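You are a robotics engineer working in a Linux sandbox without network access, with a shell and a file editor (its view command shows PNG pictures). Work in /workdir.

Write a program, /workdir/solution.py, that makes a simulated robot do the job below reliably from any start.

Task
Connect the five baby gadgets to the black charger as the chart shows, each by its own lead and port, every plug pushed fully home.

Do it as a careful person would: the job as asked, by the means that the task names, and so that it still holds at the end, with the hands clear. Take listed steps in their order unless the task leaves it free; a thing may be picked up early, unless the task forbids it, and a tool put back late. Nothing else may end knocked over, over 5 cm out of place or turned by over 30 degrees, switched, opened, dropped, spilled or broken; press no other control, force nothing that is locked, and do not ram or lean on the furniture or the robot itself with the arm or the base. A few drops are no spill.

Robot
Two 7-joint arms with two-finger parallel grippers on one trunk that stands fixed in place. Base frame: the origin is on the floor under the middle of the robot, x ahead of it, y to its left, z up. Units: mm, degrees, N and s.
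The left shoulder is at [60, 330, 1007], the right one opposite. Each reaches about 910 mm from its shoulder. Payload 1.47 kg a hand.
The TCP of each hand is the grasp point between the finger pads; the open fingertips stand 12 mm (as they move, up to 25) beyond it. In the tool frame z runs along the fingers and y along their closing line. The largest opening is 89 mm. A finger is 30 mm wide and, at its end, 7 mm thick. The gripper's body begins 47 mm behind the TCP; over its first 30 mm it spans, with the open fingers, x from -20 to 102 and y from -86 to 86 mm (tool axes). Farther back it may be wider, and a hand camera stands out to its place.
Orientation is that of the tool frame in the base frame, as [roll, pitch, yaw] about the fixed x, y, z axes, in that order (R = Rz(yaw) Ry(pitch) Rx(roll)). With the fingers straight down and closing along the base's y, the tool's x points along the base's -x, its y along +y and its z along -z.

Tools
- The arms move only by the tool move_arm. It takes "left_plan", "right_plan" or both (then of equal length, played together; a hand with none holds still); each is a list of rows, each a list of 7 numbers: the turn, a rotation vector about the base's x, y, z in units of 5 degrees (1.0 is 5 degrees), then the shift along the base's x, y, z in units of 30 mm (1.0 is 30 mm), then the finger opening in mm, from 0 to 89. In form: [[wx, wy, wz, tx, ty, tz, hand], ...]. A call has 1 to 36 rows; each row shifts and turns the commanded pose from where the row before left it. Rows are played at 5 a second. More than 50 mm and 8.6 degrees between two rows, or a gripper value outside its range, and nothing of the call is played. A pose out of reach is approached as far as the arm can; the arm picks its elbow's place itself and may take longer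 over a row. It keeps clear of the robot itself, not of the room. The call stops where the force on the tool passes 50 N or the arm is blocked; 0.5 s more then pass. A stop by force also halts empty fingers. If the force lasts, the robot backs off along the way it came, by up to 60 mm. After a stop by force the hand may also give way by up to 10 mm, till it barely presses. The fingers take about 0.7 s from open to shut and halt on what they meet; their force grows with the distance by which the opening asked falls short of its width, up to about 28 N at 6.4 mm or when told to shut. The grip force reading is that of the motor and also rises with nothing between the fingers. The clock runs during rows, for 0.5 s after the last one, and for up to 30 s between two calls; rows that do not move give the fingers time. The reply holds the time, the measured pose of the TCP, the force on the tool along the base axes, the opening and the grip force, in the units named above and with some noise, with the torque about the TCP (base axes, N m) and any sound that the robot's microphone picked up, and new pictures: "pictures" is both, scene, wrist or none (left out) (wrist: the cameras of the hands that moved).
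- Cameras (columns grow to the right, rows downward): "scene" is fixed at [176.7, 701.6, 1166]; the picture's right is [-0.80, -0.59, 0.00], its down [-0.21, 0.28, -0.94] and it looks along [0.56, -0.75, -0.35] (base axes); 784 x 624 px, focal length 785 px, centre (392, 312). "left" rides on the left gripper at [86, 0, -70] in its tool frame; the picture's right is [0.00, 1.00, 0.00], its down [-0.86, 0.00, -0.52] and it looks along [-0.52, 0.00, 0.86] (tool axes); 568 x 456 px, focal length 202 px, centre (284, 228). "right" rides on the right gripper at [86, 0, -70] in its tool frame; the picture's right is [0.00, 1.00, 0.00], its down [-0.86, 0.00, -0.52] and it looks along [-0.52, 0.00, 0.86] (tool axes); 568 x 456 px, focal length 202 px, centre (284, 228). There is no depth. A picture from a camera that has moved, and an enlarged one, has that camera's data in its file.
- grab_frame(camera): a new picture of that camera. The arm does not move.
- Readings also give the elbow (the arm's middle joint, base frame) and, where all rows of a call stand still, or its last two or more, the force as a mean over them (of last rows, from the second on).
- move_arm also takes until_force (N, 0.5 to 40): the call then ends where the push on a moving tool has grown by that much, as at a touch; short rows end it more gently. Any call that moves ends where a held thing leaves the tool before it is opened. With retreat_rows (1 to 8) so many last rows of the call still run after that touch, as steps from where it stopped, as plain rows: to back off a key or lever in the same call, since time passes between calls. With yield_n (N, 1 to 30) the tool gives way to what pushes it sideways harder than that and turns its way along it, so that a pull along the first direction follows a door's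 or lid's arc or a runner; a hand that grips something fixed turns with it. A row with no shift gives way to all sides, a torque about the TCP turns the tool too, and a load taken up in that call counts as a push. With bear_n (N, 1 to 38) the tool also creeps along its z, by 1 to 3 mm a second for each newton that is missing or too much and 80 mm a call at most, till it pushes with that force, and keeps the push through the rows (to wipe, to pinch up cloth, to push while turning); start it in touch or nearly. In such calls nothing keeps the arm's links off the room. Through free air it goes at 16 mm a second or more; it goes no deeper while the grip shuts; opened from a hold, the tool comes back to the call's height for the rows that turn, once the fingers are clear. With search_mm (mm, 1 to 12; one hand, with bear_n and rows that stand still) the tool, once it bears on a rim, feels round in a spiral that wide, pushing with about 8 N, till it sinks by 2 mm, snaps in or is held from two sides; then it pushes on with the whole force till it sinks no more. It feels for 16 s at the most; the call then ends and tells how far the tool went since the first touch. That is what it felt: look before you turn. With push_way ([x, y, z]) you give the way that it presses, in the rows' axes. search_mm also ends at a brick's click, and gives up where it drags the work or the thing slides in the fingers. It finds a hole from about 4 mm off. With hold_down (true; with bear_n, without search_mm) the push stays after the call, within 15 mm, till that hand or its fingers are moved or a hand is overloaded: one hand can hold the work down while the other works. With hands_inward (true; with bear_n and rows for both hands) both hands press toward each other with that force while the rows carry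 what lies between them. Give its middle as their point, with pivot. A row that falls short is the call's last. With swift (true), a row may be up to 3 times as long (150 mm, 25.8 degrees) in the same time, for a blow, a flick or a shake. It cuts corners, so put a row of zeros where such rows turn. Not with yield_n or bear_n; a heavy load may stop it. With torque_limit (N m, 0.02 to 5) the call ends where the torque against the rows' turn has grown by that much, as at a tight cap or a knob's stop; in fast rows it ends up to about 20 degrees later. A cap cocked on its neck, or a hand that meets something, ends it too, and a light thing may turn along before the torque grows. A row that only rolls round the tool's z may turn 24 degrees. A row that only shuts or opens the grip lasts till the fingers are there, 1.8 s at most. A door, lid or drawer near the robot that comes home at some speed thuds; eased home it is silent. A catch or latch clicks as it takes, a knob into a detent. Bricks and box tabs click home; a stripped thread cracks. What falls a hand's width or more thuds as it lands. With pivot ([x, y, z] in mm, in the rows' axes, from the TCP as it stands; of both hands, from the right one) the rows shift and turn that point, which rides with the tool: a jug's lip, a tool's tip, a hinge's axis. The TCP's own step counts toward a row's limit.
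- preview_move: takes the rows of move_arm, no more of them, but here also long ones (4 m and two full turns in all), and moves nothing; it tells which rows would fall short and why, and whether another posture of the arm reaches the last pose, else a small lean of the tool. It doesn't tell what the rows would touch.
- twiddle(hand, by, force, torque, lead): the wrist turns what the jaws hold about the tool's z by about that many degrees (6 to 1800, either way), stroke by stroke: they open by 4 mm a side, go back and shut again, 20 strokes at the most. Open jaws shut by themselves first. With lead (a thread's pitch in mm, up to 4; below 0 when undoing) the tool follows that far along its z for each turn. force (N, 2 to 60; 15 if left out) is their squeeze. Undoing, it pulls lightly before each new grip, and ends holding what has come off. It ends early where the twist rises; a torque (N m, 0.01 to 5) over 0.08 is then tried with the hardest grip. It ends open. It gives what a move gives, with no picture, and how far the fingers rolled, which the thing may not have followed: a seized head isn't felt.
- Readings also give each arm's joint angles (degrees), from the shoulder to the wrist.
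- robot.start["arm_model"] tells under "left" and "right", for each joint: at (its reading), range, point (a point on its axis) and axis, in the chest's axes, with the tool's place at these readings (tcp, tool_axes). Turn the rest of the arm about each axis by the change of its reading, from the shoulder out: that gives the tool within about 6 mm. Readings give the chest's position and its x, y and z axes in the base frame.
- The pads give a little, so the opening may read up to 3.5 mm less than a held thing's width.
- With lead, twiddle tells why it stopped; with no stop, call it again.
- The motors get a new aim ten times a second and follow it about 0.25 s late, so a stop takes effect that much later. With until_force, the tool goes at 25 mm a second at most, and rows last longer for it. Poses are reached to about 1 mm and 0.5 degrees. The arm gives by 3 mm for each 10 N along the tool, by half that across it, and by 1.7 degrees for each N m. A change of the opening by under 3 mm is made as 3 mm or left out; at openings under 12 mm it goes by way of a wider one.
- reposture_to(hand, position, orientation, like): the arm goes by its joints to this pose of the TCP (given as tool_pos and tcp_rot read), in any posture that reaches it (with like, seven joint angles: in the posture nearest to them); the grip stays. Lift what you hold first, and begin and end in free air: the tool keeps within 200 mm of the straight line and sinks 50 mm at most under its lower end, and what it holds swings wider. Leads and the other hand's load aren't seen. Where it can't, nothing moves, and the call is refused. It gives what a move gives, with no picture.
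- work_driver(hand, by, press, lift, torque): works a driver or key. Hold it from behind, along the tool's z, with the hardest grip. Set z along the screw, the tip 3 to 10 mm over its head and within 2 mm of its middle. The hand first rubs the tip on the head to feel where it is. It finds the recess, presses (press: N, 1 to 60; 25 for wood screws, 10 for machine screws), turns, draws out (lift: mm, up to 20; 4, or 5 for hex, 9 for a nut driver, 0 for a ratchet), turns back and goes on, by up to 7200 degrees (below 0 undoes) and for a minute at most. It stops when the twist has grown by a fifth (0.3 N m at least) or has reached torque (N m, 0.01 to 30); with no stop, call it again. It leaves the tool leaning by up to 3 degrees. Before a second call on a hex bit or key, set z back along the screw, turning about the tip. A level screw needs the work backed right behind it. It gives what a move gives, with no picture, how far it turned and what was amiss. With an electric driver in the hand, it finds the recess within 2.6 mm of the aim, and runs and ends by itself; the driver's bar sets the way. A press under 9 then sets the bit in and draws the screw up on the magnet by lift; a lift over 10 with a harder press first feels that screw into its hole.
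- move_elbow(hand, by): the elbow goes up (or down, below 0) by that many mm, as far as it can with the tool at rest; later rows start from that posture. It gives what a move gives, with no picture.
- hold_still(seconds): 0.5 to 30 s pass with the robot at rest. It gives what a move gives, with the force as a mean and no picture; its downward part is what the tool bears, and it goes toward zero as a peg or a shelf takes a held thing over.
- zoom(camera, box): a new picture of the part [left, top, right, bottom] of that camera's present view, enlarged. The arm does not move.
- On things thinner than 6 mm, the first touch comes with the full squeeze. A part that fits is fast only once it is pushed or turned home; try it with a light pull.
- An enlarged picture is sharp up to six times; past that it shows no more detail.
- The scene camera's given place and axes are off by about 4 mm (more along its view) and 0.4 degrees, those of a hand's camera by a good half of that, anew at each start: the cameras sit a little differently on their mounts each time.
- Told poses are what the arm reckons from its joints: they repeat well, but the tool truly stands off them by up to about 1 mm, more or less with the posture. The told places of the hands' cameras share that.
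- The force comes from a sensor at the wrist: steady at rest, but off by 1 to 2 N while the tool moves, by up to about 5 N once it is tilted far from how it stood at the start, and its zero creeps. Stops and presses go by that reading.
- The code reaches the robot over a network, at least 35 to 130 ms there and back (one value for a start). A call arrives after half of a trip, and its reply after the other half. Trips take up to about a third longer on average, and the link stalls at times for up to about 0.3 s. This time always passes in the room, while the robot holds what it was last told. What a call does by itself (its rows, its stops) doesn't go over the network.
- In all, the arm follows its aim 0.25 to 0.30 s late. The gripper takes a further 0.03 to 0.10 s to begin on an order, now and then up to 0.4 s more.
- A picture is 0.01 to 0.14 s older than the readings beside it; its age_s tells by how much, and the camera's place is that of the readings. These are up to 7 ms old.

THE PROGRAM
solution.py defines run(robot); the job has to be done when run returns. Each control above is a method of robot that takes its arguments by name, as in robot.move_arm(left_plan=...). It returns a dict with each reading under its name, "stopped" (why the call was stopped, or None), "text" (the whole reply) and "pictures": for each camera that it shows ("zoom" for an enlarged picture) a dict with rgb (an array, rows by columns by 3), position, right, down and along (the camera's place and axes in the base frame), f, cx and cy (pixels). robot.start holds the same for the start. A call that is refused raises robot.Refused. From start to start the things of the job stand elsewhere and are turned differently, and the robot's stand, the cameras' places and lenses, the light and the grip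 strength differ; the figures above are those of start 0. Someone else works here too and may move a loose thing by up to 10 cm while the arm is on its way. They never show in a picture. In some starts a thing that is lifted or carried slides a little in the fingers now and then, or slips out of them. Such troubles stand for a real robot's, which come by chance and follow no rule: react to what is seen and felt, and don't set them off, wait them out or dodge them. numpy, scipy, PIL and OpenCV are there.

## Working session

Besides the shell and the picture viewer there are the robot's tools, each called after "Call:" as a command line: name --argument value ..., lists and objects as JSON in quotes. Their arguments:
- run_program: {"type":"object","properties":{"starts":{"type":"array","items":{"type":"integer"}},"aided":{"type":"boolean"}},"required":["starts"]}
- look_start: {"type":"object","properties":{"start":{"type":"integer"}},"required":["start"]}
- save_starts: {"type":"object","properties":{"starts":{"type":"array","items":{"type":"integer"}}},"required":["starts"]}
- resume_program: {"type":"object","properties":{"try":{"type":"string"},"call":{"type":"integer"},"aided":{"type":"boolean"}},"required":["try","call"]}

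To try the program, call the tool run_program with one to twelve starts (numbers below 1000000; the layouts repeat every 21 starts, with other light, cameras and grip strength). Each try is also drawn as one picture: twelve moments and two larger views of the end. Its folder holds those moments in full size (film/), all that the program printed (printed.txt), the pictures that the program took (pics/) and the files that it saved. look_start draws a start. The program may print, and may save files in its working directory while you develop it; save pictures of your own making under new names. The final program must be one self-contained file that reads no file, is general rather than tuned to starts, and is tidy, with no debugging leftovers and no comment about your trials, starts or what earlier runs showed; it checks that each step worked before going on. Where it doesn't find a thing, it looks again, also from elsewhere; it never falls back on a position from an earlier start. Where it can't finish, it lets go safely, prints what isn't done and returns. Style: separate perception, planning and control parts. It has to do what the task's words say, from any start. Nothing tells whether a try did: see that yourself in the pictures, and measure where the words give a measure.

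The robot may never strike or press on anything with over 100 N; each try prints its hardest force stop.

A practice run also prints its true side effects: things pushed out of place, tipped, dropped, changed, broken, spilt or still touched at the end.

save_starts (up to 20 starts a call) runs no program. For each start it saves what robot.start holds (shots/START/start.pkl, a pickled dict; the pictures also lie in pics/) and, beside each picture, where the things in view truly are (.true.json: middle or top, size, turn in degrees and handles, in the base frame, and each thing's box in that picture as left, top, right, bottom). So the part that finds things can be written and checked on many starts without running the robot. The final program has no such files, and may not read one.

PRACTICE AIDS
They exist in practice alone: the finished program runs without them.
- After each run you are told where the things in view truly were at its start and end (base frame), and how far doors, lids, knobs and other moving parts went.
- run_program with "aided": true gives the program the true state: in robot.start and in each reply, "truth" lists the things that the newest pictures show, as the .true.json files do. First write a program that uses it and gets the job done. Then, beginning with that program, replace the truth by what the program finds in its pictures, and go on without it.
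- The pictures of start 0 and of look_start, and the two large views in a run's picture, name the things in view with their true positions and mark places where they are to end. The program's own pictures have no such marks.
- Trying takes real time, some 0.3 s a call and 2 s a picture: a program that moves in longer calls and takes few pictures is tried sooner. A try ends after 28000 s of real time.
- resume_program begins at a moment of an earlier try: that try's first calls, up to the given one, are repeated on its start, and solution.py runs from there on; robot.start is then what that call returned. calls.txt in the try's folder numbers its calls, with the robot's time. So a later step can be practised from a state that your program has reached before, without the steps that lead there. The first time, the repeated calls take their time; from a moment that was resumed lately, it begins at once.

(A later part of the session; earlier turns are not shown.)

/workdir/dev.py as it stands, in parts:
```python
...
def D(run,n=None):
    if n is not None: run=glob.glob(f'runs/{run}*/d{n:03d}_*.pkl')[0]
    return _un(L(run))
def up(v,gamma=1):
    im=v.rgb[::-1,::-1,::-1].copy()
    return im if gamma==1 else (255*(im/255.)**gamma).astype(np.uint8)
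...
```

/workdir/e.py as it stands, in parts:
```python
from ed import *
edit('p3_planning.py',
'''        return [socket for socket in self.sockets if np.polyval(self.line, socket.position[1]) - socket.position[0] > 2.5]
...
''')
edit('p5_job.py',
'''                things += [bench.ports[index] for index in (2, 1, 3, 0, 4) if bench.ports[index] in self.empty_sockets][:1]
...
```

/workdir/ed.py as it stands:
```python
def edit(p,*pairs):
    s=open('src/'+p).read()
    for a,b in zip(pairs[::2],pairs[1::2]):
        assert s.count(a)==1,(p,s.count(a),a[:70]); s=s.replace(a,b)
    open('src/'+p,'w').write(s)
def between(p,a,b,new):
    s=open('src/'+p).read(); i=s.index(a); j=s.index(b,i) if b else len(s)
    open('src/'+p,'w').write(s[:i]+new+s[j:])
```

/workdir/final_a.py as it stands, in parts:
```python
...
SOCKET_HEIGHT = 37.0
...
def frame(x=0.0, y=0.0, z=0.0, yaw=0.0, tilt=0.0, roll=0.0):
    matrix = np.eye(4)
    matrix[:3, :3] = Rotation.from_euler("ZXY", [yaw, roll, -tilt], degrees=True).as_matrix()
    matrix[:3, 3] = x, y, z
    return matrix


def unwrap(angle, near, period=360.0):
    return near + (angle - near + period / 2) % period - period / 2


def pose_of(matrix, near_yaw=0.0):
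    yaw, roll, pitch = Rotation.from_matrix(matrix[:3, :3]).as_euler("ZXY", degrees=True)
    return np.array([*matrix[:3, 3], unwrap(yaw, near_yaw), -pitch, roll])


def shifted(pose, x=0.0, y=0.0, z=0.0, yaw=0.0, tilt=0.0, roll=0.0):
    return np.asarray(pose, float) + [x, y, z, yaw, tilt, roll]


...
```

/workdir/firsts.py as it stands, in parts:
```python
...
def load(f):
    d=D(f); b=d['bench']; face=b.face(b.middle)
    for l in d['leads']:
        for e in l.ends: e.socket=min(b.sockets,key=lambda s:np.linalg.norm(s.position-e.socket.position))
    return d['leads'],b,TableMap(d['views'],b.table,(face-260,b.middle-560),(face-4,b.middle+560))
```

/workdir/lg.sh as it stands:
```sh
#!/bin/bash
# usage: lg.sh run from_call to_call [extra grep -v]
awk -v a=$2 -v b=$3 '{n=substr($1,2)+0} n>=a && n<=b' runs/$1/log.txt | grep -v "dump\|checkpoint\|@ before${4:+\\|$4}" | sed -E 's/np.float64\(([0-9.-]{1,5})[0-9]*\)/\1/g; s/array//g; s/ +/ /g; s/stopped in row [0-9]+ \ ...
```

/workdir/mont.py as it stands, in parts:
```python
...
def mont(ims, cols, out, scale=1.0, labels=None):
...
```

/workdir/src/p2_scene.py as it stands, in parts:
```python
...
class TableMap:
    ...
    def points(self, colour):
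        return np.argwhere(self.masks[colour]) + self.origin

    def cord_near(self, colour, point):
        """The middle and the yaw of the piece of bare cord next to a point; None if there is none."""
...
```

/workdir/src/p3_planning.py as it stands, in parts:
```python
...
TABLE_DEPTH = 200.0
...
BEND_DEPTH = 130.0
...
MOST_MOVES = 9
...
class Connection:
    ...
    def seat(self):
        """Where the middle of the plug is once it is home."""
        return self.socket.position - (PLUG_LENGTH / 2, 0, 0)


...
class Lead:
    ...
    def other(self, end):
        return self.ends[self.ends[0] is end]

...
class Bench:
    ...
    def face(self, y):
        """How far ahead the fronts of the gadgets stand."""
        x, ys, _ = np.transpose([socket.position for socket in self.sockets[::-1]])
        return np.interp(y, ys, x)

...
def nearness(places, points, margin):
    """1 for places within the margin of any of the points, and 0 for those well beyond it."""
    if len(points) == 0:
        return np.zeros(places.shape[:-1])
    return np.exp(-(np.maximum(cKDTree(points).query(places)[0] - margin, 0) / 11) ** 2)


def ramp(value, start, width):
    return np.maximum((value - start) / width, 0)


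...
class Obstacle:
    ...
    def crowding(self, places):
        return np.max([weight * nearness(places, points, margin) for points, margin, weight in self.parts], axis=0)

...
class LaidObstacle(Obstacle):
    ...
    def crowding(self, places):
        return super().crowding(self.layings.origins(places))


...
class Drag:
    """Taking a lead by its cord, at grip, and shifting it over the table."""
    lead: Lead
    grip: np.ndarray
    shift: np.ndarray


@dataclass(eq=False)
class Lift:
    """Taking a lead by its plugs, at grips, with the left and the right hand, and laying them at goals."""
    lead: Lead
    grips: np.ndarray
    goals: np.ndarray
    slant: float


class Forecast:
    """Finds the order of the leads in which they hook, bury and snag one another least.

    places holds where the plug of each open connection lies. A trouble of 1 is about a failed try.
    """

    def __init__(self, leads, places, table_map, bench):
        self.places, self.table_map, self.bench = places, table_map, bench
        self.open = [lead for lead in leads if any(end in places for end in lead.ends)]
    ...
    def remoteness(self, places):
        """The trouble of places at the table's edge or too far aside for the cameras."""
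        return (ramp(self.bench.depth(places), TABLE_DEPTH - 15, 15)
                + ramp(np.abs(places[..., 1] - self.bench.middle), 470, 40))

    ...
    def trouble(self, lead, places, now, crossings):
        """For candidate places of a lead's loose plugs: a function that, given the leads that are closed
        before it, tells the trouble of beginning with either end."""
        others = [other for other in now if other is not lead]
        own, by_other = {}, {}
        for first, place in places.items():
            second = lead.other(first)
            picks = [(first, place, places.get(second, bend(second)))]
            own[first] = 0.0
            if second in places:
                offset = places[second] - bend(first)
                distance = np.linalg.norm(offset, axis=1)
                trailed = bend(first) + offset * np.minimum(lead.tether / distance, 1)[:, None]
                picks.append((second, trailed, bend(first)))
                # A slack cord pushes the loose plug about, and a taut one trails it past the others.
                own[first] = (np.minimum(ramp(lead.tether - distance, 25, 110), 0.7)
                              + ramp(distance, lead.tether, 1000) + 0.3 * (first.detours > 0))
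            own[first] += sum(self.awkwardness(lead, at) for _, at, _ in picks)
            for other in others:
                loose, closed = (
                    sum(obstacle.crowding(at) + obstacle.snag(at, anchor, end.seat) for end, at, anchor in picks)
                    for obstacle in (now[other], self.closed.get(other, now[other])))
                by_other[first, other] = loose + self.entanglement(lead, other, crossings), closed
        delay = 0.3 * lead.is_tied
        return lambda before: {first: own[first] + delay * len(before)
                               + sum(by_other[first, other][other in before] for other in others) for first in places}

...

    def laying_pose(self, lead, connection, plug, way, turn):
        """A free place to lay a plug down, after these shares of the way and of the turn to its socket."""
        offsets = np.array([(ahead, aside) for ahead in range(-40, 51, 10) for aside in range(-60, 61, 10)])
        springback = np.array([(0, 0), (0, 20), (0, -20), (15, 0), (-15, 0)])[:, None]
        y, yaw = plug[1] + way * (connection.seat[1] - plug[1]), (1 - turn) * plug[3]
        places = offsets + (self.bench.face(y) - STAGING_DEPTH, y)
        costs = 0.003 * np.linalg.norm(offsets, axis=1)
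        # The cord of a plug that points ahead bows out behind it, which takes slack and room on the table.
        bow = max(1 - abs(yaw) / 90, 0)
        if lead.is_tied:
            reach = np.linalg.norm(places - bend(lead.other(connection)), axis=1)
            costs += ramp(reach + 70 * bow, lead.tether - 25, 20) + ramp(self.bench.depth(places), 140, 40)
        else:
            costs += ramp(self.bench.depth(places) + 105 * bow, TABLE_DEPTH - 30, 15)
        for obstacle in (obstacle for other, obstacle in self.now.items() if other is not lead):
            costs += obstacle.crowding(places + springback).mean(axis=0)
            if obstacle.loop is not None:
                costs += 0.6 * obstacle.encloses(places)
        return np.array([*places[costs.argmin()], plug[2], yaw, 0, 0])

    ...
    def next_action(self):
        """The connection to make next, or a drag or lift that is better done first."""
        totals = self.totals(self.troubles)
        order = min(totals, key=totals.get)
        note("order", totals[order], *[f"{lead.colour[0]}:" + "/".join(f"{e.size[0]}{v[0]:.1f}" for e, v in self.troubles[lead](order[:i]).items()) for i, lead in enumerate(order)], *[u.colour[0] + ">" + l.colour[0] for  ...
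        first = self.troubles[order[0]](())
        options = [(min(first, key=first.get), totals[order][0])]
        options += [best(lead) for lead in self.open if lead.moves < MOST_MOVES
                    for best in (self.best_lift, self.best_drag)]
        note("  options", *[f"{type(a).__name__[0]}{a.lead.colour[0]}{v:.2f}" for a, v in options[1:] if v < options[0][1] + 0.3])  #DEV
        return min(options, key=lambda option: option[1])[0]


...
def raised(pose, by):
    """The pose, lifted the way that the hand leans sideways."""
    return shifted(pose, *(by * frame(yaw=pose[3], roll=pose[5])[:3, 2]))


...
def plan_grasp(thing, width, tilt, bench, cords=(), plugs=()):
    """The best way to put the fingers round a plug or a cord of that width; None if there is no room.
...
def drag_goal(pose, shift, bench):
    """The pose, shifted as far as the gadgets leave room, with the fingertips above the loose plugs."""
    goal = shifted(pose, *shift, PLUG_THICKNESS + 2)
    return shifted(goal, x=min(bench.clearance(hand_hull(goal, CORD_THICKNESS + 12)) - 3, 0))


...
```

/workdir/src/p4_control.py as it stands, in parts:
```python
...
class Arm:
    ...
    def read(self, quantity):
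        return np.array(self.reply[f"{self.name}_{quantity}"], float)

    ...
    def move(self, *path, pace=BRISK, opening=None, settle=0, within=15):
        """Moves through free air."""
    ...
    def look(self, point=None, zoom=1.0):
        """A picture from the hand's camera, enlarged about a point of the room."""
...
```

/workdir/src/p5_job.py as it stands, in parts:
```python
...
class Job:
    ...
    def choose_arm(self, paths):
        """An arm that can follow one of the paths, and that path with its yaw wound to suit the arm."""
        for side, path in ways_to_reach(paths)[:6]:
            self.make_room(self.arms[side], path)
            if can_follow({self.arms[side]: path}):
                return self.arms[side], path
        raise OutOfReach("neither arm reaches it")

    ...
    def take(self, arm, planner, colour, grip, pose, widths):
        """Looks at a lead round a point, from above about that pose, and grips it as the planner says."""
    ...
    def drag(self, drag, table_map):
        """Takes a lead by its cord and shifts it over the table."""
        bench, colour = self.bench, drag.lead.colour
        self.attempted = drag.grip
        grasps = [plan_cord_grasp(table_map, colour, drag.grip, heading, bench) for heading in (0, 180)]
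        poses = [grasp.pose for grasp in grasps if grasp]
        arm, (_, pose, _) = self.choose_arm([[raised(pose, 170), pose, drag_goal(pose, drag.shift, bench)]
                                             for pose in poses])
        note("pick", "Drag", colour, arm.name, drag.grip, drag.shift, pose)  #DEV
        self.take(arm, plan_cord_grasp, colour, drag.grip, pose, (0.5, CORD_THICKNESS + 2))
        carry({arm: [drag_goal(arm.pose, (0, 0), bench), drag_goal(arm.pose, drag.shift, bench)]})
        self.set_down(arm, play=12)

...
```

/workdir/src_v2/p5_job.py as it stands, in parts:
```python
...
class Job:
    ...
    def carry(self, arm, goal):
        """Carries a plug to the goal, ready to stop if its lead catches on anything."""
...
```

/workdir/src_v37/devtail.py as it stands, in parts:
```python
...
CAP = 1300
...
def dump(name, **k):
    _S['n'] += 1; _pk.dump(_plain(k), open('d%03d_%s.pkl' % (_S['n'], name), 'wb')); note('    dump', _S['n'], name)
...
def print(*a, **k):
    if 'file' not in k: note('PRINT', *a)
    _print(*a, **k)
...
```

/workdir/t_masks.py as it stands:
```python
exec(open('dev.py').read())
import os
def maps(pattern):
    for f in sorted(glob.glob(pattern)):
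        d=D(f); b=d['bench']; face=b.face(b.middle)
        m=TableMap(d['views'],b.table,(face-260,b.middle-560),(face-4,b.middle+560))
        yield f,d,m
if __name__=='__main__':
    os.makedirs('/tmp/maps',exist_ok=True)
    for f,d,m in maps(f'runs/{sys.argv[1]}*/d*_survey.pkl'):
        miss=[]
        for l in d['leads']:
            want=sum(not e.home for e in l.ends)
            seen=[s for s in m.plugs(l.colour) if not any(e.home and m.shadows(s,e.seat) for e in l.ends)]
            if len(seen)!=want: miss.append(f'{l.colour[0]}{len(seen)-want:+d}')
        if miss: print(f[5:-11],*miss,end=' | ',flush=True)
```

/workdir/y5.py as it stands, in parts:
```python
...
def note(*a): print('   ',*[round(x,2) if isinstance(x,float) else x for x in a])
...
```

```bash
cd /workdir && awk '{print $1,$2,$3,$4,$5,$6}' runs/034_start1013/calls.txt | sed -n '515,550p' | tr '\n' '|'; echo; head -3 runs/034_start1013/calls.txt | cut -c1-200; grep -c preview runs/034_start1013/calls.txt; grep -c preview runs/033_start346/calls.txt; python - <<'E'
import json,glob
for n in (528,571,582,589):
    f=glob.glob(f'/workdir/runs/034_start1013/pics/{n:03d}_*.json')[0]; print(n,{k:v for k,v in json.load(open(f)).items() if k not in('position','right','down','along')})
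E
grep -h "preview" runs/03[03]*/log.txt | cut -c1-230 | head -20
```

```text
515 744.6 s move_arm  |516 745.4 s move_arm  |517 746.2 s move_arm  |518 747.5 s move_arm  |519 748.6 s move_arm  |520 749.7 s move_arm  |521 751.0 s move_arm  |522 754.0 s move_arm  |523 754.1 s zoom  |524 754.1 s zoom  |525 754.2 s zoom  |526 754.2 s zoom  |527 757.9 s move_arm  |528 757.9 s preview_move  |529 759.7 s move_arm  |530 759.8 s preview_move  |531 759.8 s preview_move  |532 759.8 s preview_move  |533 762.5 s move_arm  |534 762.5 s zoom  |535 762.5 s zoom  |536 762.6 s zoom  |537 762.6 s zoom  |538 765.2 s move_arm  |539 765.3 s preview_move  |540 769.1 s move_arm  |541 769.1 s zoom  |542 770.6 s move_arm  |543 770.7 s zoom  |544 772.2 s move_arm  |545 773.0 s move_arm  |546 775.7 s move_arm  |547 776.5 s move_arm  |548 777.9 s move_arm  |549 778.0 s zoom  |550 780.0 s move_arm  |
1 1.6 s reposture_to
2 4.0 s reposture_to
3 5.0 s move_arm
26
20
528 {'f': 484.7, 'cx': 544.0, 'cy': 414.9, 'age_s': 0.041}
571 {'f': 484.7, 'cx': 544.0, 'cy': 417.3, 'age_s': 0.027}
582 {'f': 484.7, 'cx': 544.0, 'cy': 417.3, 'age_s': 0.036}
589 {'f': 565.8, 'cx': 291.0, 'cy': 330.1, 'age_s': 0.027}
[173 223s]   preview left hand would fall short: row 14 (row 14: joint 7 at its end (1 is at the shoulder); short by 25.0 mm and 0.0 degrees; another posture of the arm reaches the last pose)
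[175 225s]   preview right hand would fall short: row 10 (row 10: the arm is stretched; short by 41.0 mm and 0.0 degrees; no clear posture reaches the last pose from here; it does with the tool turned by [21.0, -21.0, 3.0] degrees
[176 225s]   preview left hand would fall short: row 3, 4, 5, 6, 7, 8 (row 3: joint 7 at its end (1 is at the shoulder); short by 38.0 mm and 7.0 degrees; another posture of the arm reaches the last pose)
[398 479s]   preview left hand would fall short: row 11 (row 11: the arm is stretched; short by 31.0 mm and 0.0 degrees; no clear posture reaches the last pose from here; it does with the tool turned by [0.0, -30.0, 0.0] degrees a
[400 481s]   preview right hand would fall short: row 15 (row 15: joint 7 at its end (1 is at the shoulder); short by 47.0 mm and 0.0 degrees; another posture of the arm reaches the last pose)
[401 481s]   preview right hand would fall short: row 3, 4, 5, 6, 7, 8 (row 3: joint 7 at its end (1 is at the shoulder); short by 93.0 mm and 23.0 degrees; another posture of the arm reaches the last pose)
[446 524s]   preview left hand would fall short: row 11 (row 11: the arm is stretched; short by 31.0 mm and 0.0 degrees; no clear posture reaches the last pose from here; it does with the tool turned by [0.0, -30.0, 0.0] degrees a
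[448 526s]   preview right hand would fall short: row 15 (row 15: joint 7 at its end (1 is at the shoulder); short by 46.0 mm and 0.0 degrees; another posture of the arm reaches the last pose)
[449 526s]   preview right hand would fall short: row 3, 4, 5, 6, 7, 8 (row 3: joint 7 at its end (1 is at the shoulder); short by 62.0 mm and 16.0 degrees; another posture of the arm reaches the last pose)
[477 562s]   preview left hand would fall short: row 9 (row 9: the arm is stretched; short by 32.0 mm and 0.0 degrees; no clear posture reaches the last pose from here; it does with the tool turned by [0.0, -30.0, 0.0] degrees abo
[98 159s]   preview right hand would fall short: row 14 (row 14: the arm is stretched; short by 8.0 mm and 0.0 degrees; no clear posture reaches the last pose from here; it does with the tool turned by [11.0, -11.0, 1.0] degrees a
[503 655s]   preview left hand would fall short: row 11 (row 11: the arm is stretched; short by 7.0 mm and 0.0 degrees; no clear posture reaches the last pose from here; it does with the tool turned by [0.0, -15.0, 0.0] degrees ab
[505 657s]   preview right hand would fall short: row 13, 14, 15 (row 13: joint 7 at its end (1 is at the shoulder); short by 4.0 mm and 4.0 degrees; no clear posture reaches the last pose from here; it does with the tool turned b
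[506 657s]   preview right hand would fall short: row 2, 3, 4, 5, 6, 7, 11 (row 2: joint 7 at its end (1 is at the shoulder); short by 27.0 mm and 7.0 degrees; no clear posture reaches the last pose from here; it does with the too
[534 694s]   preview left hand would fall short: row 9 (row 9: the arm is stretched; short by 7.0 mm and 0.0 degrees; no clear posture reaches the last pose from here; it does with the tool turned by [0.0, -15.0, 0.0] degrees abou
[536 696s]   preview right hand would fall short: row 9 (row 9: the arm is stretched; short by 4.0 mm and 0.0 degrees; no clear posture reaches the last pose from here; it does with the tool turned by [11.0, -11.0, 1.0] degrees ab
[537 696s]   preview right hand would fall short: row 12, 13, 14 (row 12: joint 7 at its end (1 is at the shoulder); short by 8.0 mm and 3.0 degrees; no clear posture reaches the last pose from here; it does with the tool turned b
[538 696s]   preview left hand would fall short: row 9, 10, 11, 12, 13, 14, 15, 16 (row 9: joint 7 at its end (1 is at the shoulder); short by 3.0 mm and 4.0 degrees; no clear posture reaches the last pose from here; it does with 
[565 728s]   preview left hand would fall short: row 9 (row 9: the arm is stretched; short by 7.0 mm and 0.0 degrees; no clear posture reaches the last pose from here; it does with the tool turned by [0.0, -15.0, 0.0] degrees abou
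[567 730s]   preview right hand would fall short: row 9 (row 9: the arm is stretched; short by 4.0 mm and 0.0 degrees; no clear posture reaches the last pose from here; it does with the tool turned by [11.0, -11.0, 1.0] degrees ab
```

```bash
cd /workdir && grep -H "hidden" runs/0{21,28,29,30,33}*/log.txt | sed 's/runs\///; s/\/log.txt//' | cut -c1-120 | awk -F: '{c[$1]++; if(c[$1]<=3) print}' | head -50; echo; grep -h "PRINT" runs/0{30,33}*/log.txt | sed 's/^\[[^]]*\] //; s/[a-z]* lead: //' | sort | uniq -c | sort -rn; cat runs/034_*/printed.txt | sed 's/[a-z]* lead: //' | sort | uniq -c | sort -rn; for r in runs/034_*; do echo $r $(tail -1 $r/calls.txt | cut -c1-14) $(wc -l < $r/printed.txt); done
```

```text
028_start204:[68 87s]   hidden small purple plug [ 562.1 -234.1]
028_start204:[104 154s]   hidden large blue plug [597.1 -56.1]
028_start204:[104 154s]   hidden small purple plug [ 553.1 -234.1]
028_start228:[94 141s]   hidden large yellow plug [656.6  63.7]
028_start228:[130 194s]   hidden large yellow plug [656.6  63.7]
028_start228:[146 218s]   hidden large yellow plug [655.6  62.7]
028_start262:[468 679s]   hidden small purple plug [ 552.7 -515.9]
028_start290:[58 82s]   hidden small purple plug [ 574.2 -330.9]
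028_start290:[94 148s]   hidden small purple plug [ 587.2 -350.9]
028_start290:[131 194s]   hidden small yellow plug [598.2 414.1]
029_start299:[570 800s]   hidden large red plug [471.9 236.1]
029_start299:[570 800s]   hidden small red plug [ 482.9 -125.9]
029_start299:[585 806s]   hidden large red plug [470.9 235.1]
030_start204:[106 161s]   hidden small purple plug [ 543.3 -377.3]
030_start204:[144 226s]   hidden small purple plug [ 531.3 -378.3]
030_start204:[181 276s]   hidden small purple plug [ 543.3 -377.3]
033_start346:[583 777s]   hidden small purple plug [ 624.4 -575.5]
033_start353:[58 86s]   hidden large blue plug [ 579.3 -126.4]

     23 PRINT All ten plugs are home.
      3 PRINT there is no room for the fingers
      2 PRINT there is no place to take hold
      2 PRINT the fingers are not closed on it alone
      2 PRINT another lead lies on it
      1 PRINT the fingers came down on something
      1 PRINT it slipped out of the fingers
      1 PRINT Not pushed home: large purple plug
     30 its plug is not to be seen
     10 All ten plugs are home.
      4 the left hand did not get where it should
      2 there is no place to take hold
      2 neither arm reaches it
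      1 the right hand was stopped
      1 the fingers are not closed on it alone
      1 Not pushed home: small red plug
      1 Not pushed home: large blue plug, small blue plug
runs/034_start1008 480 639.9 s zo 1
runs/034_start1009 511 669.5 s zo 1
runs/034_start1010 531 693.7 s zo 1
runs/034_start1011 759 955.5 s zo 27
runs/034_start1012 488 622.3 s zo 1
runs/034_start1013 751 1002.2 s z 15
runs/034_start1014 489 652.0 s zo 1
runs/034_start1015 529 633.2 s zo 1
runs/034_start1016 557 767.6 s zo 1
runs/034_start1017 498 684.8 s zo 1
runs/034_start1018 586 797.5 s zo 1
runs/034_start1019 505 690.5 s zo 1
```

```bash
cd /workdir && (python t_masks.py "02[189]" > /tmp/m0.txt & python t_masks.py "03[0-3]" > /tmp/m1.txt; wait); cat /tmp/m0.txt; echo; cat /tmp/m1.txt; echo; ./lg.sh 029_start299 480 640 "dump\|adv\|held\|fits\|touch" | cut -c1-220 | head -40
```

```text
028_start262/d041 p-1 | 029_start299/d054 r-2 | 029_start299/d055 r-2 | 029_start299/d056 r-2 | 029_start299/d057 r-2 | 029_start299/d058 r-2 | 029_start299/d059 r-2 | 029_start299/d060 r-2 | 029_start299/d061 r-2 | 029_start299/d062 r-2 | 029_start299/d063 r-2 | 029_start299/d064 r-2 | 029_start299/d065 r-2 | 029_start299/d066 r-2 | 029_start299/d067 r-2 | 
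033_start346/d056 p-1 | 
[488 702s] push True 65.9/19/-2,4* e65.9/4/-0,2 14.0
[496 707s] survey lr[521, 464, 90]18 sr[519, 170, -88]14 lp[524, 59, 87]18
[496 707s] order [0.4] p:l0.0 r:l0.4/s0.4
[496 707s] options
[498 710s] pick large purple plug left 0.0 
[514 734s] socket 1 [-0. -0.2 0.3] 0.96
[516 737s] aim 58.82 [0.1 0.3 -0.9 -0.2 -0. 0.1]
[528 747s] push True 68.9/15/3,2* 68.9/16/2,2* e69.0/4/2,1 18.0
[536 753s] survey lr[521, 464, 90]17 sr[519, 171, -89]14
[536 753s] order [0.3] r:l0.4/s0.3
[536 753s] options
[538 756s] preview right hand would fall short: row 4, 5, 6, 7 (row 4: the arm is stretched; short by 34.0 mm and 9.0 degrees; another posture of the arm reaches the last pose)
[540 758s] preview left hand would fall short: row 13, 14, 15 (row 13: joint 7 at its end (1 is at the shoulder); short by 24.0 mm and 8.0 degrees; another posture of the arm reaches the last pose)
[541 758s] preview left hand would fall short: row 2, 3, 4, 5, 6, 7, 8 (row 2: joint 7 at its end (1 is at the shoulder); short by 53.0 mm and 14.0 degrees; another posture of the arm reaches the last pose)
[542 758s] preview left hand would fall short: row 12, 13 (row 12: joint 7 at its end (1 is at the shoulder); short by 5.0 mm and 2.0 degrees; another posture of the arm reaches the last pose)
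[543 758s] preview right hand would fall short: row 5, 6, 7, 8 (row 5: the arm is stretched; short by 36.0 mm and 6.0 degrees; another posture of the arm reaches the last pose)
[544 758s] preview left hand would fall short: row 2, 3, 4, 5, 6, 7, 8 (row 2: joint 7 at its end (1 is at the shoulder); short by 53.0 mm and 14.0 degrees; another posture of the arm reaches the last pose)
[545 758s] pick small red plug left 360.0 MOVE
[557 778s] lay down [530.3 -34.1 746.2 324.5 0. 0. ]
[563 795s] HEARD ['heard: thud, thud']
[570 800s] survey
[570 800s] hidden large red plug [471.9 236.1]
[570 800s] hidden small red plug [482.9 -125.9]
[570 800s] order [2.4] r:l5.2/s2.4
[570 800s] options
[570 800s] PRINT red lead: its plug is not to be seen
[575 803s] survey
[575 803s] PRINT the loose leads are not to be seen
[580 804s] survey
[580 804s] PRINT the loose leads are not to be seen
[585 806s] survey
[585 806s] hidden large red plug [470.9 235.1]
[585 806s] hidden small red plug [482.9 -125.9]
[585 806s] order [3.8] r:l7.3/s3.8
[585 806s] options
[585 806s] PRINT red lead: its plug is not to be seen
[590 808s] survey
[590 808s] PRINT the loose leads are not to be seen
[595 810s] survey
[595 810s] PRINT the loose leads are not to be seen
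```

```bash
cd /workdir && python - <<'E'
from ed import *
edit('p3_planning.py',
'''    lead: Lead
    grip: np.ndarray
    shift: np.ndarray

''','''    lead: Lead
    grip: np.ndarray
    shift: np.ndarray

    def path(self, pose, bench):
        """The way of the hand from the pose in which it has taken hold."""
        return [drag_goal(pose, (0, 0), bench), drag_goal(pose, self.shift, bench)]


@dataclass(eq=False)
class Haul(Drag):
    """A drag that brings in a plug which hangs over the table's edge: on its way the hand rises by arch,
    which has x, y and z, and turns the hanging end along the table."""
    arch: np.ndarray
    turn: float

    def path(self, pose, bench):
        top = shifted(pose, *self.arch)
        return [raised(pose, SOCKET_HEIGHT), top, shifted(top, yaw=self.turn),
                drag_goal(shifted(pose, yaw=self.turn), self.shift, bench)]

''',
'''                # A slack cord pushes the loose plug about, and a taut one trails it past the others.
                own[first] = (np.minimum(ramp(lead.tether - distance, 25, 110), 0.7)
                              + ramp(distance, lead.tether, 1000) + 0.3 * (first.detours > 0))
''','''                # A slack cord pushes the loose plug about, even over the edge; a taut one trails it past the others.
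                pushing = np.minimum(ramp(lead.tether - distance, 25, 110), 0.7)
                own[first] = (pushing * (1 + ramp(self.bench.depth(places[second]), 110, 25))
                              + ramp(distance, lead.tether, 1000) + 0.7 * (first.detours > 0))
''',
'''    def laying_pose(self, lead,''','''    def haul(self, lead, end):
        """The haul for a plug that hangs over the table's edge; None if its cord gives no hold."""
        anchor = self.places.get(lead.other(end), lead.other(end).seat[:2])
        others = [obstacle for other, obstacle in self.now.items() if other is not lead]
        cord = self.table_map.points(lead.colour)
        to_plug = np.linalg.norm(cord - self.places[end], axis=1)
        costs = (ramp(to_plug, 0, 40) + ramp(-to_plug, -35, 2) + ramp(self.bench.depth(cord), TABLE_DEPTH - 12, 2)
                 + nearness(cord, lead.bad_places, 0) + sum(2 * obstacle.crowding(cord) for obstacle in others))
        grip = cord[costs.argmin()]
        piece = self.table_map.cord_near(lead.colour, grip)
        if piece is None:
            return None
        inner = np.linalg.norm(grip - anchor)
        outward = unwrap(piece[1], np.degrees(np.arctan2(*(grip - anchor)[::-1])), 180)
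        hauls, troubles = [], []
        for side, depth in product((1, -1), (120, 140)):
            # The hand keeps so near to the other plug that the cord doesn't pull on it.
            x = self.bench.face(anchor[1]) - depth
            radius = np.sqrt(max((inner - 25) ** 2 - (x - anchor[0]) ** 2, 0))
            height = min(0.9 * radius, 140)
            top, goal = (np.array([x, anchor[1] + side * aside]) for aside in (np.sqrt(radius ** 2 - height ** 2), radius))
            hauls.append(Haul(lead, grip, goal - grip, np.append(top - grip, height + 30), unwrap(90 * side - outward, 0)))
            landing = goal + np.outer((0, 0.5, 1), (0, side * (lead.length - inner)))
            troubles.append(abs(hauls[-1].turn) / 30 + depth / 60 + self.remoteness(landing).max()
                            + sum(obstacle.crowding(landing).mean() for obstacle in others))
        return hauls[np.argmin(troubles)]

    def laying_pose(self, lead,''',
'''        """The connection to make next, or a drag or lift that is better done first."""
''','''        """The connection to make next, or a drag, haul or lift that is better done first."""
        for lead, end in product(self.open, self.places):
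            if end in lead.ends and self.bench.depth(self.places[end]) > TABLE_DEPTH and lead.moves < MOST_MOVES:
                haul = self.haul(lead, end)
                if haul:
                    return haul
''')
edit('p5_job.py',
'''        arm, (_, pose, _) = self.choose_arm([[raised(pose, 170), pose, drag_goal(pose, drag.shift, bench)]
                                             for pose in poses])
        note("pick", "Drag", colour, arm.name, drag.grip, drag.shift, pose)  #DEV
''','''        arm, (_, pose, *_) = self.choose_arm([[raised(pose, 170), pose, *drag.path(pose, bench)] for pose in poses])
        note("pick", type(drag).__name__, colour, arm.name, *list(vars(drag).values())[1:], pose)  #DEV
''',
'''        carry({arm: [drag_goal(arm.pose, (0, 0), bench), drag_goal(arm.pose, drag.shift, bench)]})
''','''        carry({arm: drag.path(arm.pose, bench)})
        if isinstance(drag, Haul): dump("hauled", view=arm.look())  #DEV
''')
E
python y5.py "[13,15,16,20,22]"
for r in runs/03[03]*; do python - $r <<'E'
import sys
r=sys.argv[1]
for l in open(r+'/states.txt'):
    n,s=l.split(' ',1); s=eval(s)
    h=[(c,z) for c,_,ends in s['leads'] for z,i,home in ends if home]
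    if h: print(r[5:],n,h,end=' | '); break
E
done
```

```text
13 lr[510, 463, 90] sr[511, 164, -91]
    order [0.4] r:l1.9/s0.4
      options Lr0.60
  -> small red plug
   0.6040590366930368 [array([[510.4, 463.3],
       [511.4, 164.1]]), array([[ 517.2,  144. ],
       [ 517.2, -156. ]]), np.int64(0)]
   1.0911387228454998 [array([507.4, 255. ]), array([   0, -200])]
large red plug [677.5  42.2 776.3] [510.4 463.3 745.9  90.    0.    0. ] [(1, np.float64(90.0), [0.0, 0.0, 0.0, 0.0, 0.0, 0.0]), (1, np.float64(450.0), [np.float64(2.3), np.float64(2.3), np.float64(2.3), np.float64(1.0), np.float64(1.0), np.float64(0.9)])]
small red plug [677.1 -84.6 776.4] [511.4 164.1 745.9 -90.5   0.    0. ] [(-1, np.float64(-91.0), [np.float64(1.0), np.float64(1.0), np.float64(1.0), 0.0, 0.0, 0.0]), (1, np.float64(269.0), [0.0, 0.0, 0.0, np.float64(1.2), np.float64(1.2), np.float64(2.0)]), (1, np.float64(-91.0), [np.float64(2.2), np.float64(2.2), np.float64(2.2), 0.0, 0.0, np.float64(0.9)])]
      hidden small red plug [462.4 120. ]
15
  -> ('Haul', 'red', array([503.4,  56. ]), array([  68.1, -119.4]), array([ 68.1, -59.9, 125. ]), np.float64(88.73217351349786))
      hidden small red plug [462.4 139. ]
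16
  -> ('Haul', 'red', array([646.4,  64. ]), array([-74.9, -21.8]), array([-74.9, -21.8,  30. ]), np.float64(-76.98997400827932))
      hidden small red plug [473.4  86. ]
20
  -> ('Haul', 'red', array([505.4,  71. ]), array([46.1, 51.6]), array([ 46.1,   6.2, 102.4]), np.float64(-66.64973711721203))
      hidden small red plug [472.4 150. ]
22
  -> ('Haul', 'red', array([503.4,  99. ]), array([48.1, 38.7]), array([ 48.1, -15.2, 116. ]), np.float64(-66.9232368231338))
030_start204 176 [('yellow', 'small')] | 030_start217 88 [('yellow', 'small')] | 030_start233 131 [('yellow', 'large')] | 030_start281 171 [('red', 'large')] | 030_start295 126 [('yellow', 'large')] | 030_start299 166 [('yellow', 'small')] | 030_start336 129 [('yellow', 'small')] | 030_start339 145 [('red', 'small')] | 030_start340 130 [('yellow', 'small')] | 030_start342 129 [('yellow', 'small')] | 030_start345 127 [('yellow', 'large')] | 030_start347 165 [('yellow', 'large')] | 033_start346 152 [('red', 'large')] | 033_start348 228 [('yellow', 'small')] | 033_start349 205 [('yellow', 'large')] | 033_start350 149 [('yellow', 'large')] | 033_start352 130 [('yellow', 'large')] | 033_start353 109 [('yellow', 'large')] | 033_start354 169 [('red', 'large')] | 033_start355 133 [('blue', 'small')] | 033_start356 150 [('yellow', 'large')] | 033_start358 142 [('yellow', 'large')] | 033_start364 119 [('yellow', 'small')] | 033_start368 179 [('yellow', 'large')] | 
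```

```bash
cd /workdir && python - <<'E'
from ed import *
between('p3_planning.py','    def haul(self, lead, end):','        inner = np.linalg.norm(grip - anchor)','''    def haul(self, lead, end):
        """The haul for a plug that hangs over the table's edge; None if its cord gives no hold."""
        anchor = self.places.get(lead.other(end), lead.other(end).seat[:2])
        others = [obstacle for other, obstacle in self.now.items() if other is not lead]
        cord = self.table_map.points(lead.colour)
        depth, to_plug = self.bench.depth(cord), np.linalg.norm(cord - self.places[end], axis=1)
        costs = (to_plug / 40 + 100 * ((depth < BEND_DEPTH) | (depth > TABLE_DEPTH - 12) | (to_plug < 35))
                 + nearness(cord, lead.bad_places, 0) + sum(2 * obstacle.crowding(cord) for obstacle in others))
        grip = cord[costs.argmin()]
        piece = self.table_map.cord_near(lead.colour, grip)
        if piece is None or costs.min() > 100:
            return None
''')
E
cat > e_drop.py <<'E'

_DROPPED = set(); _act = Job.act; _rng = np.random.default_rng(5)
def _dropping_act(self, table_map, sightings, places):
    for lead in self.leads:
        ends = [e for e in lead.ends if not e.home]
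        if len(ends) == 1 and lead.colour not in _DROPPED and ends[0] in sightings and DROP:
            end = ends[0]; _DROPPED.add(lead.colour); s = sightings[end]; b = self.bench; seat = lead.other(end).seat
            try:
                side = np.sign(s.pose[1] - seat[1]); angle = side * _rng.uniform(0, 30)
                plug = np.array([*s.pose[:3], unwrap(s.pose[3], 120 * side), 0, 0])
                goal = np.array([*(seat[:2] + (lead.length - 25) * np.array([-np.cos(np.radians(angle)), np.sin(np.radians(angle))])), b.table + 25, 180 * side - angle, 0, 0])
                mid = (plug + goal) / 2; mid[2] = b.table + 60
                g = plan_grasp(plug, s.breadth, 0, b)
                hand = np.linalg.inv(frame(*plug)) @ frame(*g.pose)
                way = [pose_of(frame(*p) @ hand, p[3]) for p in (mid, goal)]
                arm, (_, pose, _, *way) = self.choose_arm([[shifted(p, yaw=t) for p in (raised(g.pose, 170), g.pose, raised(g.pose, 50), *way)] for t in (0, 180)])
                note('DROP', end, goal)
                self.take(arm, plan_lifting_grasp, lead.colour, plug[:2], pose, (10, 21))
                carry({arm: [raised(arm.pose, 50), *way]}); arm.grip(50); arm.grip(50)
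                arm.move(shifted(arm.pose, z=120))
            except Setback as e: note('DROP failed', e)
            return
    _act(self, table_map, sightings, places)
Job.act = _dropping_act
DROP = True; CAP = 520
E
python build.py 033_start355 133 e_drop.py
```

```text
2380 lines
```

Call:
resume_program --try "033_start355" --call 133

```text
start 355: the program ran to its end; ended at 535 s after 195 calls; force stops 9, the hardest at 56 N; side effects: none; picture: runs/035_start355/film.png
truly, at the start (base frame, mm): yellow lead middle [594.0, 155.0, 743.0]; large yellow plug middle [641.0, 15.0, 746.0], turned -162.0 degrees; small yellow plug middle [548.0, 294.0, 746.0], turned 18.0 degrees; blue lead middle [603.0, -10.0, 743.0]; large blue plug middle [601.0, -222.0, 746.0], turned 179.0 degrees; small blue plug middle [606.0, 202.0, 746.0], turned -3.0 degrees; green lead middle [562.0, -3.0, 743.0]; large green plug middle [560.0, 209.0, 746.0], turned 1.0 degrees; small green plug middle [565.0, -215.0, 746.0], turned -179.0 degrees; red lead middle [623.0, -217.0, 743.0]; large red plug middle [649.0, -72.0, 746.0], turned -10.0 degrees; small red plug middle [591.0, -362.0, 746.0], turned 166.0 degrees; purple lead middle [518.0, -137.0, 743.0]; large purple plug middle [528.0, 85.0, 746.0], turned -3.0 degrees; small purple plug middle [507.0, -358.0, 746.0], turned 177.0 degrees; stroller fan middle [726.0, -243.0, 820.0], turned -90.0 degrees
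truly, at the end (base frame, mm): yellow lead middle [589.0, 157.0, 743.0]; large yellow plug middle [640.0, 18.0, 746.0], turned -160.0 degrees; small yellow plug middle [546.0, 297.0, 746.0], turned 13.0 degrees; blue lead middle [485.0, 229.0, 654.0]; small blue plug middle [587.0, 267.0, 777.0], turned -72.0 degrees; green lead middle [545.0, -199.0, 743.0]; large green plug middle [557.0, 13.0, 746.0], turned -3.0 degrees; small green plug middle [535.0, -410.0, 746.0], turned 177.0 degrees; red lead middle [623.0, -217.0, 743.0]; large red plug middle [649.0, -72.0, 746.0], turned -10.0 degrees; small red plug middle [591.0, -362.0, 746.0], turned 166.0 degrees; purple lead middle [518.0, -137.0, 743.0]; large purple plug middle [528.0, 85.0, 746.0], turned -3.0 degrees; small purple plug middle [507.0, -358.0, 746.0], turned 177.0 degrees; night light middle [636.0, 284.0, 809.0], turned -72.0 degrees; stroller fan middle [727.0, -243.0, 820.0], turned -90.0 degrees
blue lead: the left hand did not get where it should
blue lead: the left hand did not get where it should
blue lead: the left hand did not get where it should
blue lead: the left hand did not get where it should
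blue lead: the left hand did not get where it should
blue lead: the left hand did not get where it should
blue lead: the left hand did not get where it should
blue lead: the left hand did not get where it should
blue lead: the left hand did not get where it should
blue lead: the left hand did not get where it should
```

```bash
cd /workdir && grep -v "adv\|held\|fits" runs/035_start355/log.txt | cut -c1-260 | head -70; grep -c "class Haul" src/p3_planning.py
```

```text
[0 0s] == checkpoint
[5 202s]     dump 1 survey
[5 202s] survey ly[642, 16, -71]19 sy[549, 295, 108]15 lb[582, -32, -77]18 lg[558, 9, 86]18 sg[537, -412, -94]14 lr[651, -74, 79]19 sr[593, -363, -102]15 lp[529, 83, 87]18 sp[508, -360, -94]14
[7 204s] DROP large blue plug [ 312.2  153.4  764.8 -155.8    0.     0. ]
[13 218s]   touch True 0.57 0.5 [0.  0.1 0.5] Grasp(pose=array([580.9, -28.9, 764.5, 280.9,   0. ,   0. ]), opening=np.float64(23.20888090573881), cost=np.float64(1.4000000000000001), over_cord=np.False_)
[15 220s]   took 18.0
[22 241s] == checkpoint
[24 254s]   reposture left [   4.8    4.7    6.8  103.3    0.5   76.9 -168.3] 254.4
[29 256s]     dump 2 survey
[29 256s] survey ly[641, 15, -70]19 sy[549, 295, 108]15 lg[557, 9, 87]18 sg[537, -411, -93]14 lr[651, -74, 78]18 sr[593, -362, -103]15 lp[529, 82, 86]18 sp[508, -360, -95]14
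[29 256s]   hidden large blue plug [472.2 299.1]
[30 256s] pick Haul blue left [504.2 314.1] [ 65.7 -99. ] [ 65.7 -41.8 121.3] 75.65 [509.8 314.4 764.5 194.4   0.    0. ]
[35 269s]   touch True 0.67 0.53 [0.5 0.  0.2] Grasp(pose=array([509.6, 311.4, 764.5, 186.6,   0. ,   0. ]), opening=np.float64(16.0), cost=np.float64(0.0), over_cord=np.False_)
[37 271s]   took 2.9
[43 288s]     dump 3 hauled
[48 294s] == checkpoint
[53 298s]     dump 4 survey
[53 298s]   not seen at home small blue plug
[53 298s] survey ly[641, 18, -72]19 sy[548, 297, 102]15 lb[674, 311, 19]17 lg[558, 9, 85]18 sg[537, -412, -93]14 lr[651, -74, 80]18 sr[593, -363, -103]15 lp[529, 82, 86]18 sp[508, -360, -94]14
[53 298s] order [3.6] b:l1.8 y:l0.9/s1.3 r:l0.7/s1.2 g:l0.1/s1.2 p:l0.9/s0.1 b>y
[53 298s]   options Db2.81 Dr3.65
[54 298s] pick Drag blue left [592.2 287.1] [-75 -40] [586.8 287.6 764.5  13.1   0.    0. ]
[60 319s]   touch True 0.57 0.57 [-0.1  0.   0.4] Grasp(pose=array([587.2, 283.4, 764.5,  10.6,   0. ,   0. ]), opening=np.float64(16.0), cost=np.float64(0.0), over_cord=np.False_)
[62 322s]   took 2.5
[70 333s] == checkpoint
[72 336s]   reposture left [  12.1    4.6   -0.7  103.4    1.1   76.8 -168.8] 335.5
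[77 338s]     dump 5 survey
[77 338s]   not seen at home small blue plug
[77 338s] survey ly[641, 18, -71]19 sy[548, 297, 103]15 lb[592, 272, 19]16 lg[557, 9, 87]18 sg[536, -412, -94]14 lr[650, -74, 78]18 sr[593, -363, -104]15 lp[529, 82, 86]18 sp[508, -360, -94]14
[77 338s] order [1.8] b:l0.0 y:l0.9/s1.3 r:l0.7/s1.2 g:l0.1/s1.2 p:l0.9/s0.1 b>y
[77 338s]   options Dr1.83
[78 338s] pick large blue plug left 0.0  tilt 7.0
[81 347s]   short left [601.5 271.9 796.2  18.    7.    0. ] [-10.2  -2.   40.8   0.7  -0.7   0.4] stopped in row 3 (left hand): the force on the tool passed its limit at 50 N (the readings [0.2 0.3 1.4] [   5.3   18.4    2.1  117.7   -6.1   38.5 -149.5]
[81 347s] PRINT blue lead: the left hand did not get where it should
[83 350s] == checkpoint
[88 352s]     dump 6 survey
[88 352s]   not seen at home small blue plug
[88 352s] survey ly[640, 19, -70]22 sy[548, 296, 103]15 lb[594, 266, 17]16 lg[558, 9, 88]18 sg[537, -412, -92]14 lr[650, -74, 78]19 sr[593, -363, -101]16 lp[529, 82, 88]18 sp[508, -360, -93]14
[88 352s] order [2.4] b:l0.7 y:l0.8/s1.3 r:l0.7/s1.2 g:l0.1/s1.2 p:l0.9/s0.1 b>y
[88 352s]   options Db2.72 Dr2.52
[90 357s] pick large blue plug left 0.0  tilt 7.0
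[93 361s]   short left [602.1 272.8 796.2  18.4   7.    0. ] [-8.9 -4.8 40.5 -0.7 -0.4  0.2] stopped in row 3 (left hand): the force on the tool passed its limit at 50 N (the readings [-1.1  0.3  2.5] [   3.7   18.6    3.9  117.7   -6.8   38.1 -149.9]
[93 361s] PRINT blue lead: the left hand did not get where it should
[95 363s] == checkpoint
[100 365s]     dump 7 survey
[100 365s]   not seen at home small blue plug
[100 365s] survey ly[641, 17, -71]19 sy[548, 297, 102]14 lb[591, 277, 19]18 lg[557, 9, 89]18 sg[537, -412, -94]14 lr[650, -76, 80]20 sr[593, -362, -104]14 lp[529, 83, 87]18 sp[508, -360, -94]15
[100 365s] order [3.1] b:l1.4 y:l0.9/s1.3 r:l0.6/s1.2 g:l0.1/s1.2 p:l0.9/s0.1 b>y
[100 365s]   options Db2.72 Dr3.25
[101 365s] pick Drag blue left [512.2 243.1] [ 15 -60] [516.6 247.2 764.5 200.    0.    0. ]
[105 380s]   short left [519.7 241.3 780.5 200.8   0.    0. ] [ 2.4 -1.6  8.4  0.2 -3.   0.8] None [-5.6  0.3 14.2] [ 20.4  15.9  -9.  131.1   3.   30.3  30.4]
[106 380s]   short left [519.7 241.3 780.5 200.8   0.    0. ] [ 2.7 -1.8  7.5  0.4 -3.3  0.8] None [-12.1   0.3  27. ] [ 20.6  16.1  -9.1 131.    2.8  30.   30.9]
[106 380s] PRINT blue lead: the left hand did not get where it should
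[107 381s]   short left [520.9 239.3 814.8 201.3  -3.3   0.8] [ -5.1   3.  -15.7  -0.6   5.7  -1.6] None [-1.6 -0.1  1.6] [ 18.8  15.9  -8.2 127.    4.5  39.8  28.1]
[108 383s] == checkpoint
[113 387s]     dump 8 survey
[113 387s]   not seen at home small blue plug
[113 387s] survey ly[640, 17, -72]19 sy[548, 297, 102]15 lb[591, 272, 18]16 lg[557, 9, 87]18 sg[536, -412, -93]14 lr[650, -74, 78]18 sr[593, -363, -104]15 lp[529, 82, 87]18 sp[508, -360, -94]14
[113 387s] order [3.2] b:l1.4 y:l0.9/s1.3 r:l0.7/s1.2 g:l0.1/s1.2 p:l0.9/s0.1 b>y
[113 387s]   options Dr3.24
[114 387s] pick large blue plug left 0.0  tilt 7.0
[118 404s]   short left [602.3 272.4 796.2  17.    7.    0. ] [-10.3  -0.9  40.8   0.4   0.    0.3] stopped in row 3 (left hand): the force on the tool passed its limit at 50 N (the readings [-0.4  0.4  3.4] [   9.7   18.2   -2.6  118.4   -3.8   37.3 -152.5]
[118 404s] PRINT blue lead: the left hand did not get where it should
[120 407s] == checkpoint
[125 408s]     dump 9 survey
[125 408s]   not seen at home small blue plug
[125 408s] survey ly[640, 20, -71]22 sy[548, 296, 103]15 lb[593, 266, 17]16 lg[558, 9, 87]18 sg[537, -412, -93]14 lr[651, -74, 79]19 sr[593, -363, -102]15 lp[529, 82, 89]18 sp[508, -360, -94]14
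[125 408s] order [3.8] b:l2.1 y:l0.8/s1.3 r:l0.7/s1.2 g:l0.1/s1.2 p:l0.9/s0.1 b>y
[125 408s]   options Db3.60 Dr3.91
[126 408s] pick Drag blue left [528.2 239.1] [ 15 -60] [532.3 243.5 764.5 200.9   0.    0. ]
1
```

```bash
cd /workdir && python - <<'E'
exec(open('dev.py').read())
r='035_start355'
ims=[];lb=[]
for n in (1,2,4):
    d=D(r,n); ims+=[up(d['views'][1]),up(d['views'][0])]; lb+=[f'{n} outer',f'{n} inner']
ims.append(up(D(r,3)['view'])); lb.append('hauled')
mont(ims,4,'v/a.png',0.7,lb)
E
```

```text
(no output)
```

View /workdir/v/a.png

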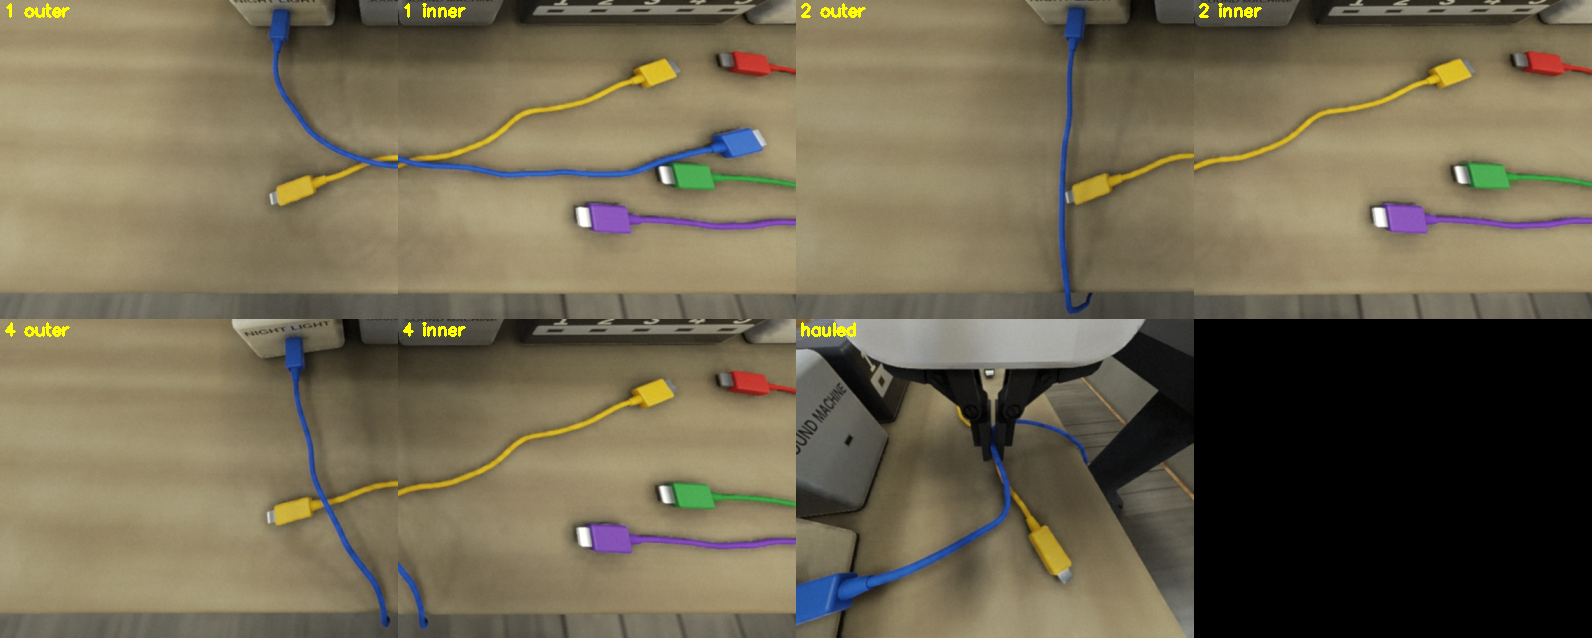

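```bash
cd /workdir && grep -c "not seen at home" runs/0{18,21,28,29,30,33}*/log.txt | grep -v ":0"; grep -H "not seen at home" runs/0{29,30,33}*/log.txt | head; ls runs/035_start355/film; python - <<'E'
exec(open('dev.py').read())
import glob
a=cv2.imread(sorted(glob.glob('runs/035_start355/film/*'))[-1]); b=cv2.imread(sorted(glob.glob('runs/034_start1013/film/*'))[-1]); print(a.shape)
mont([a,b],2,'v/a.png',1.0,['355','1013'])
E
```

```text
runs/018_start46/log.txt:1
runs/018_start60/log.txt:5
runs/028_start228/log.txt:4
00_0s.png
01_25s.png
02_48s.png
03_73s.png
04_99s.png
05_131s.png
06_179s.png
07_224s.png
08_288s.png
09_357s.png
10_446s.png
11_535s.png
(400, 640, 3)
```

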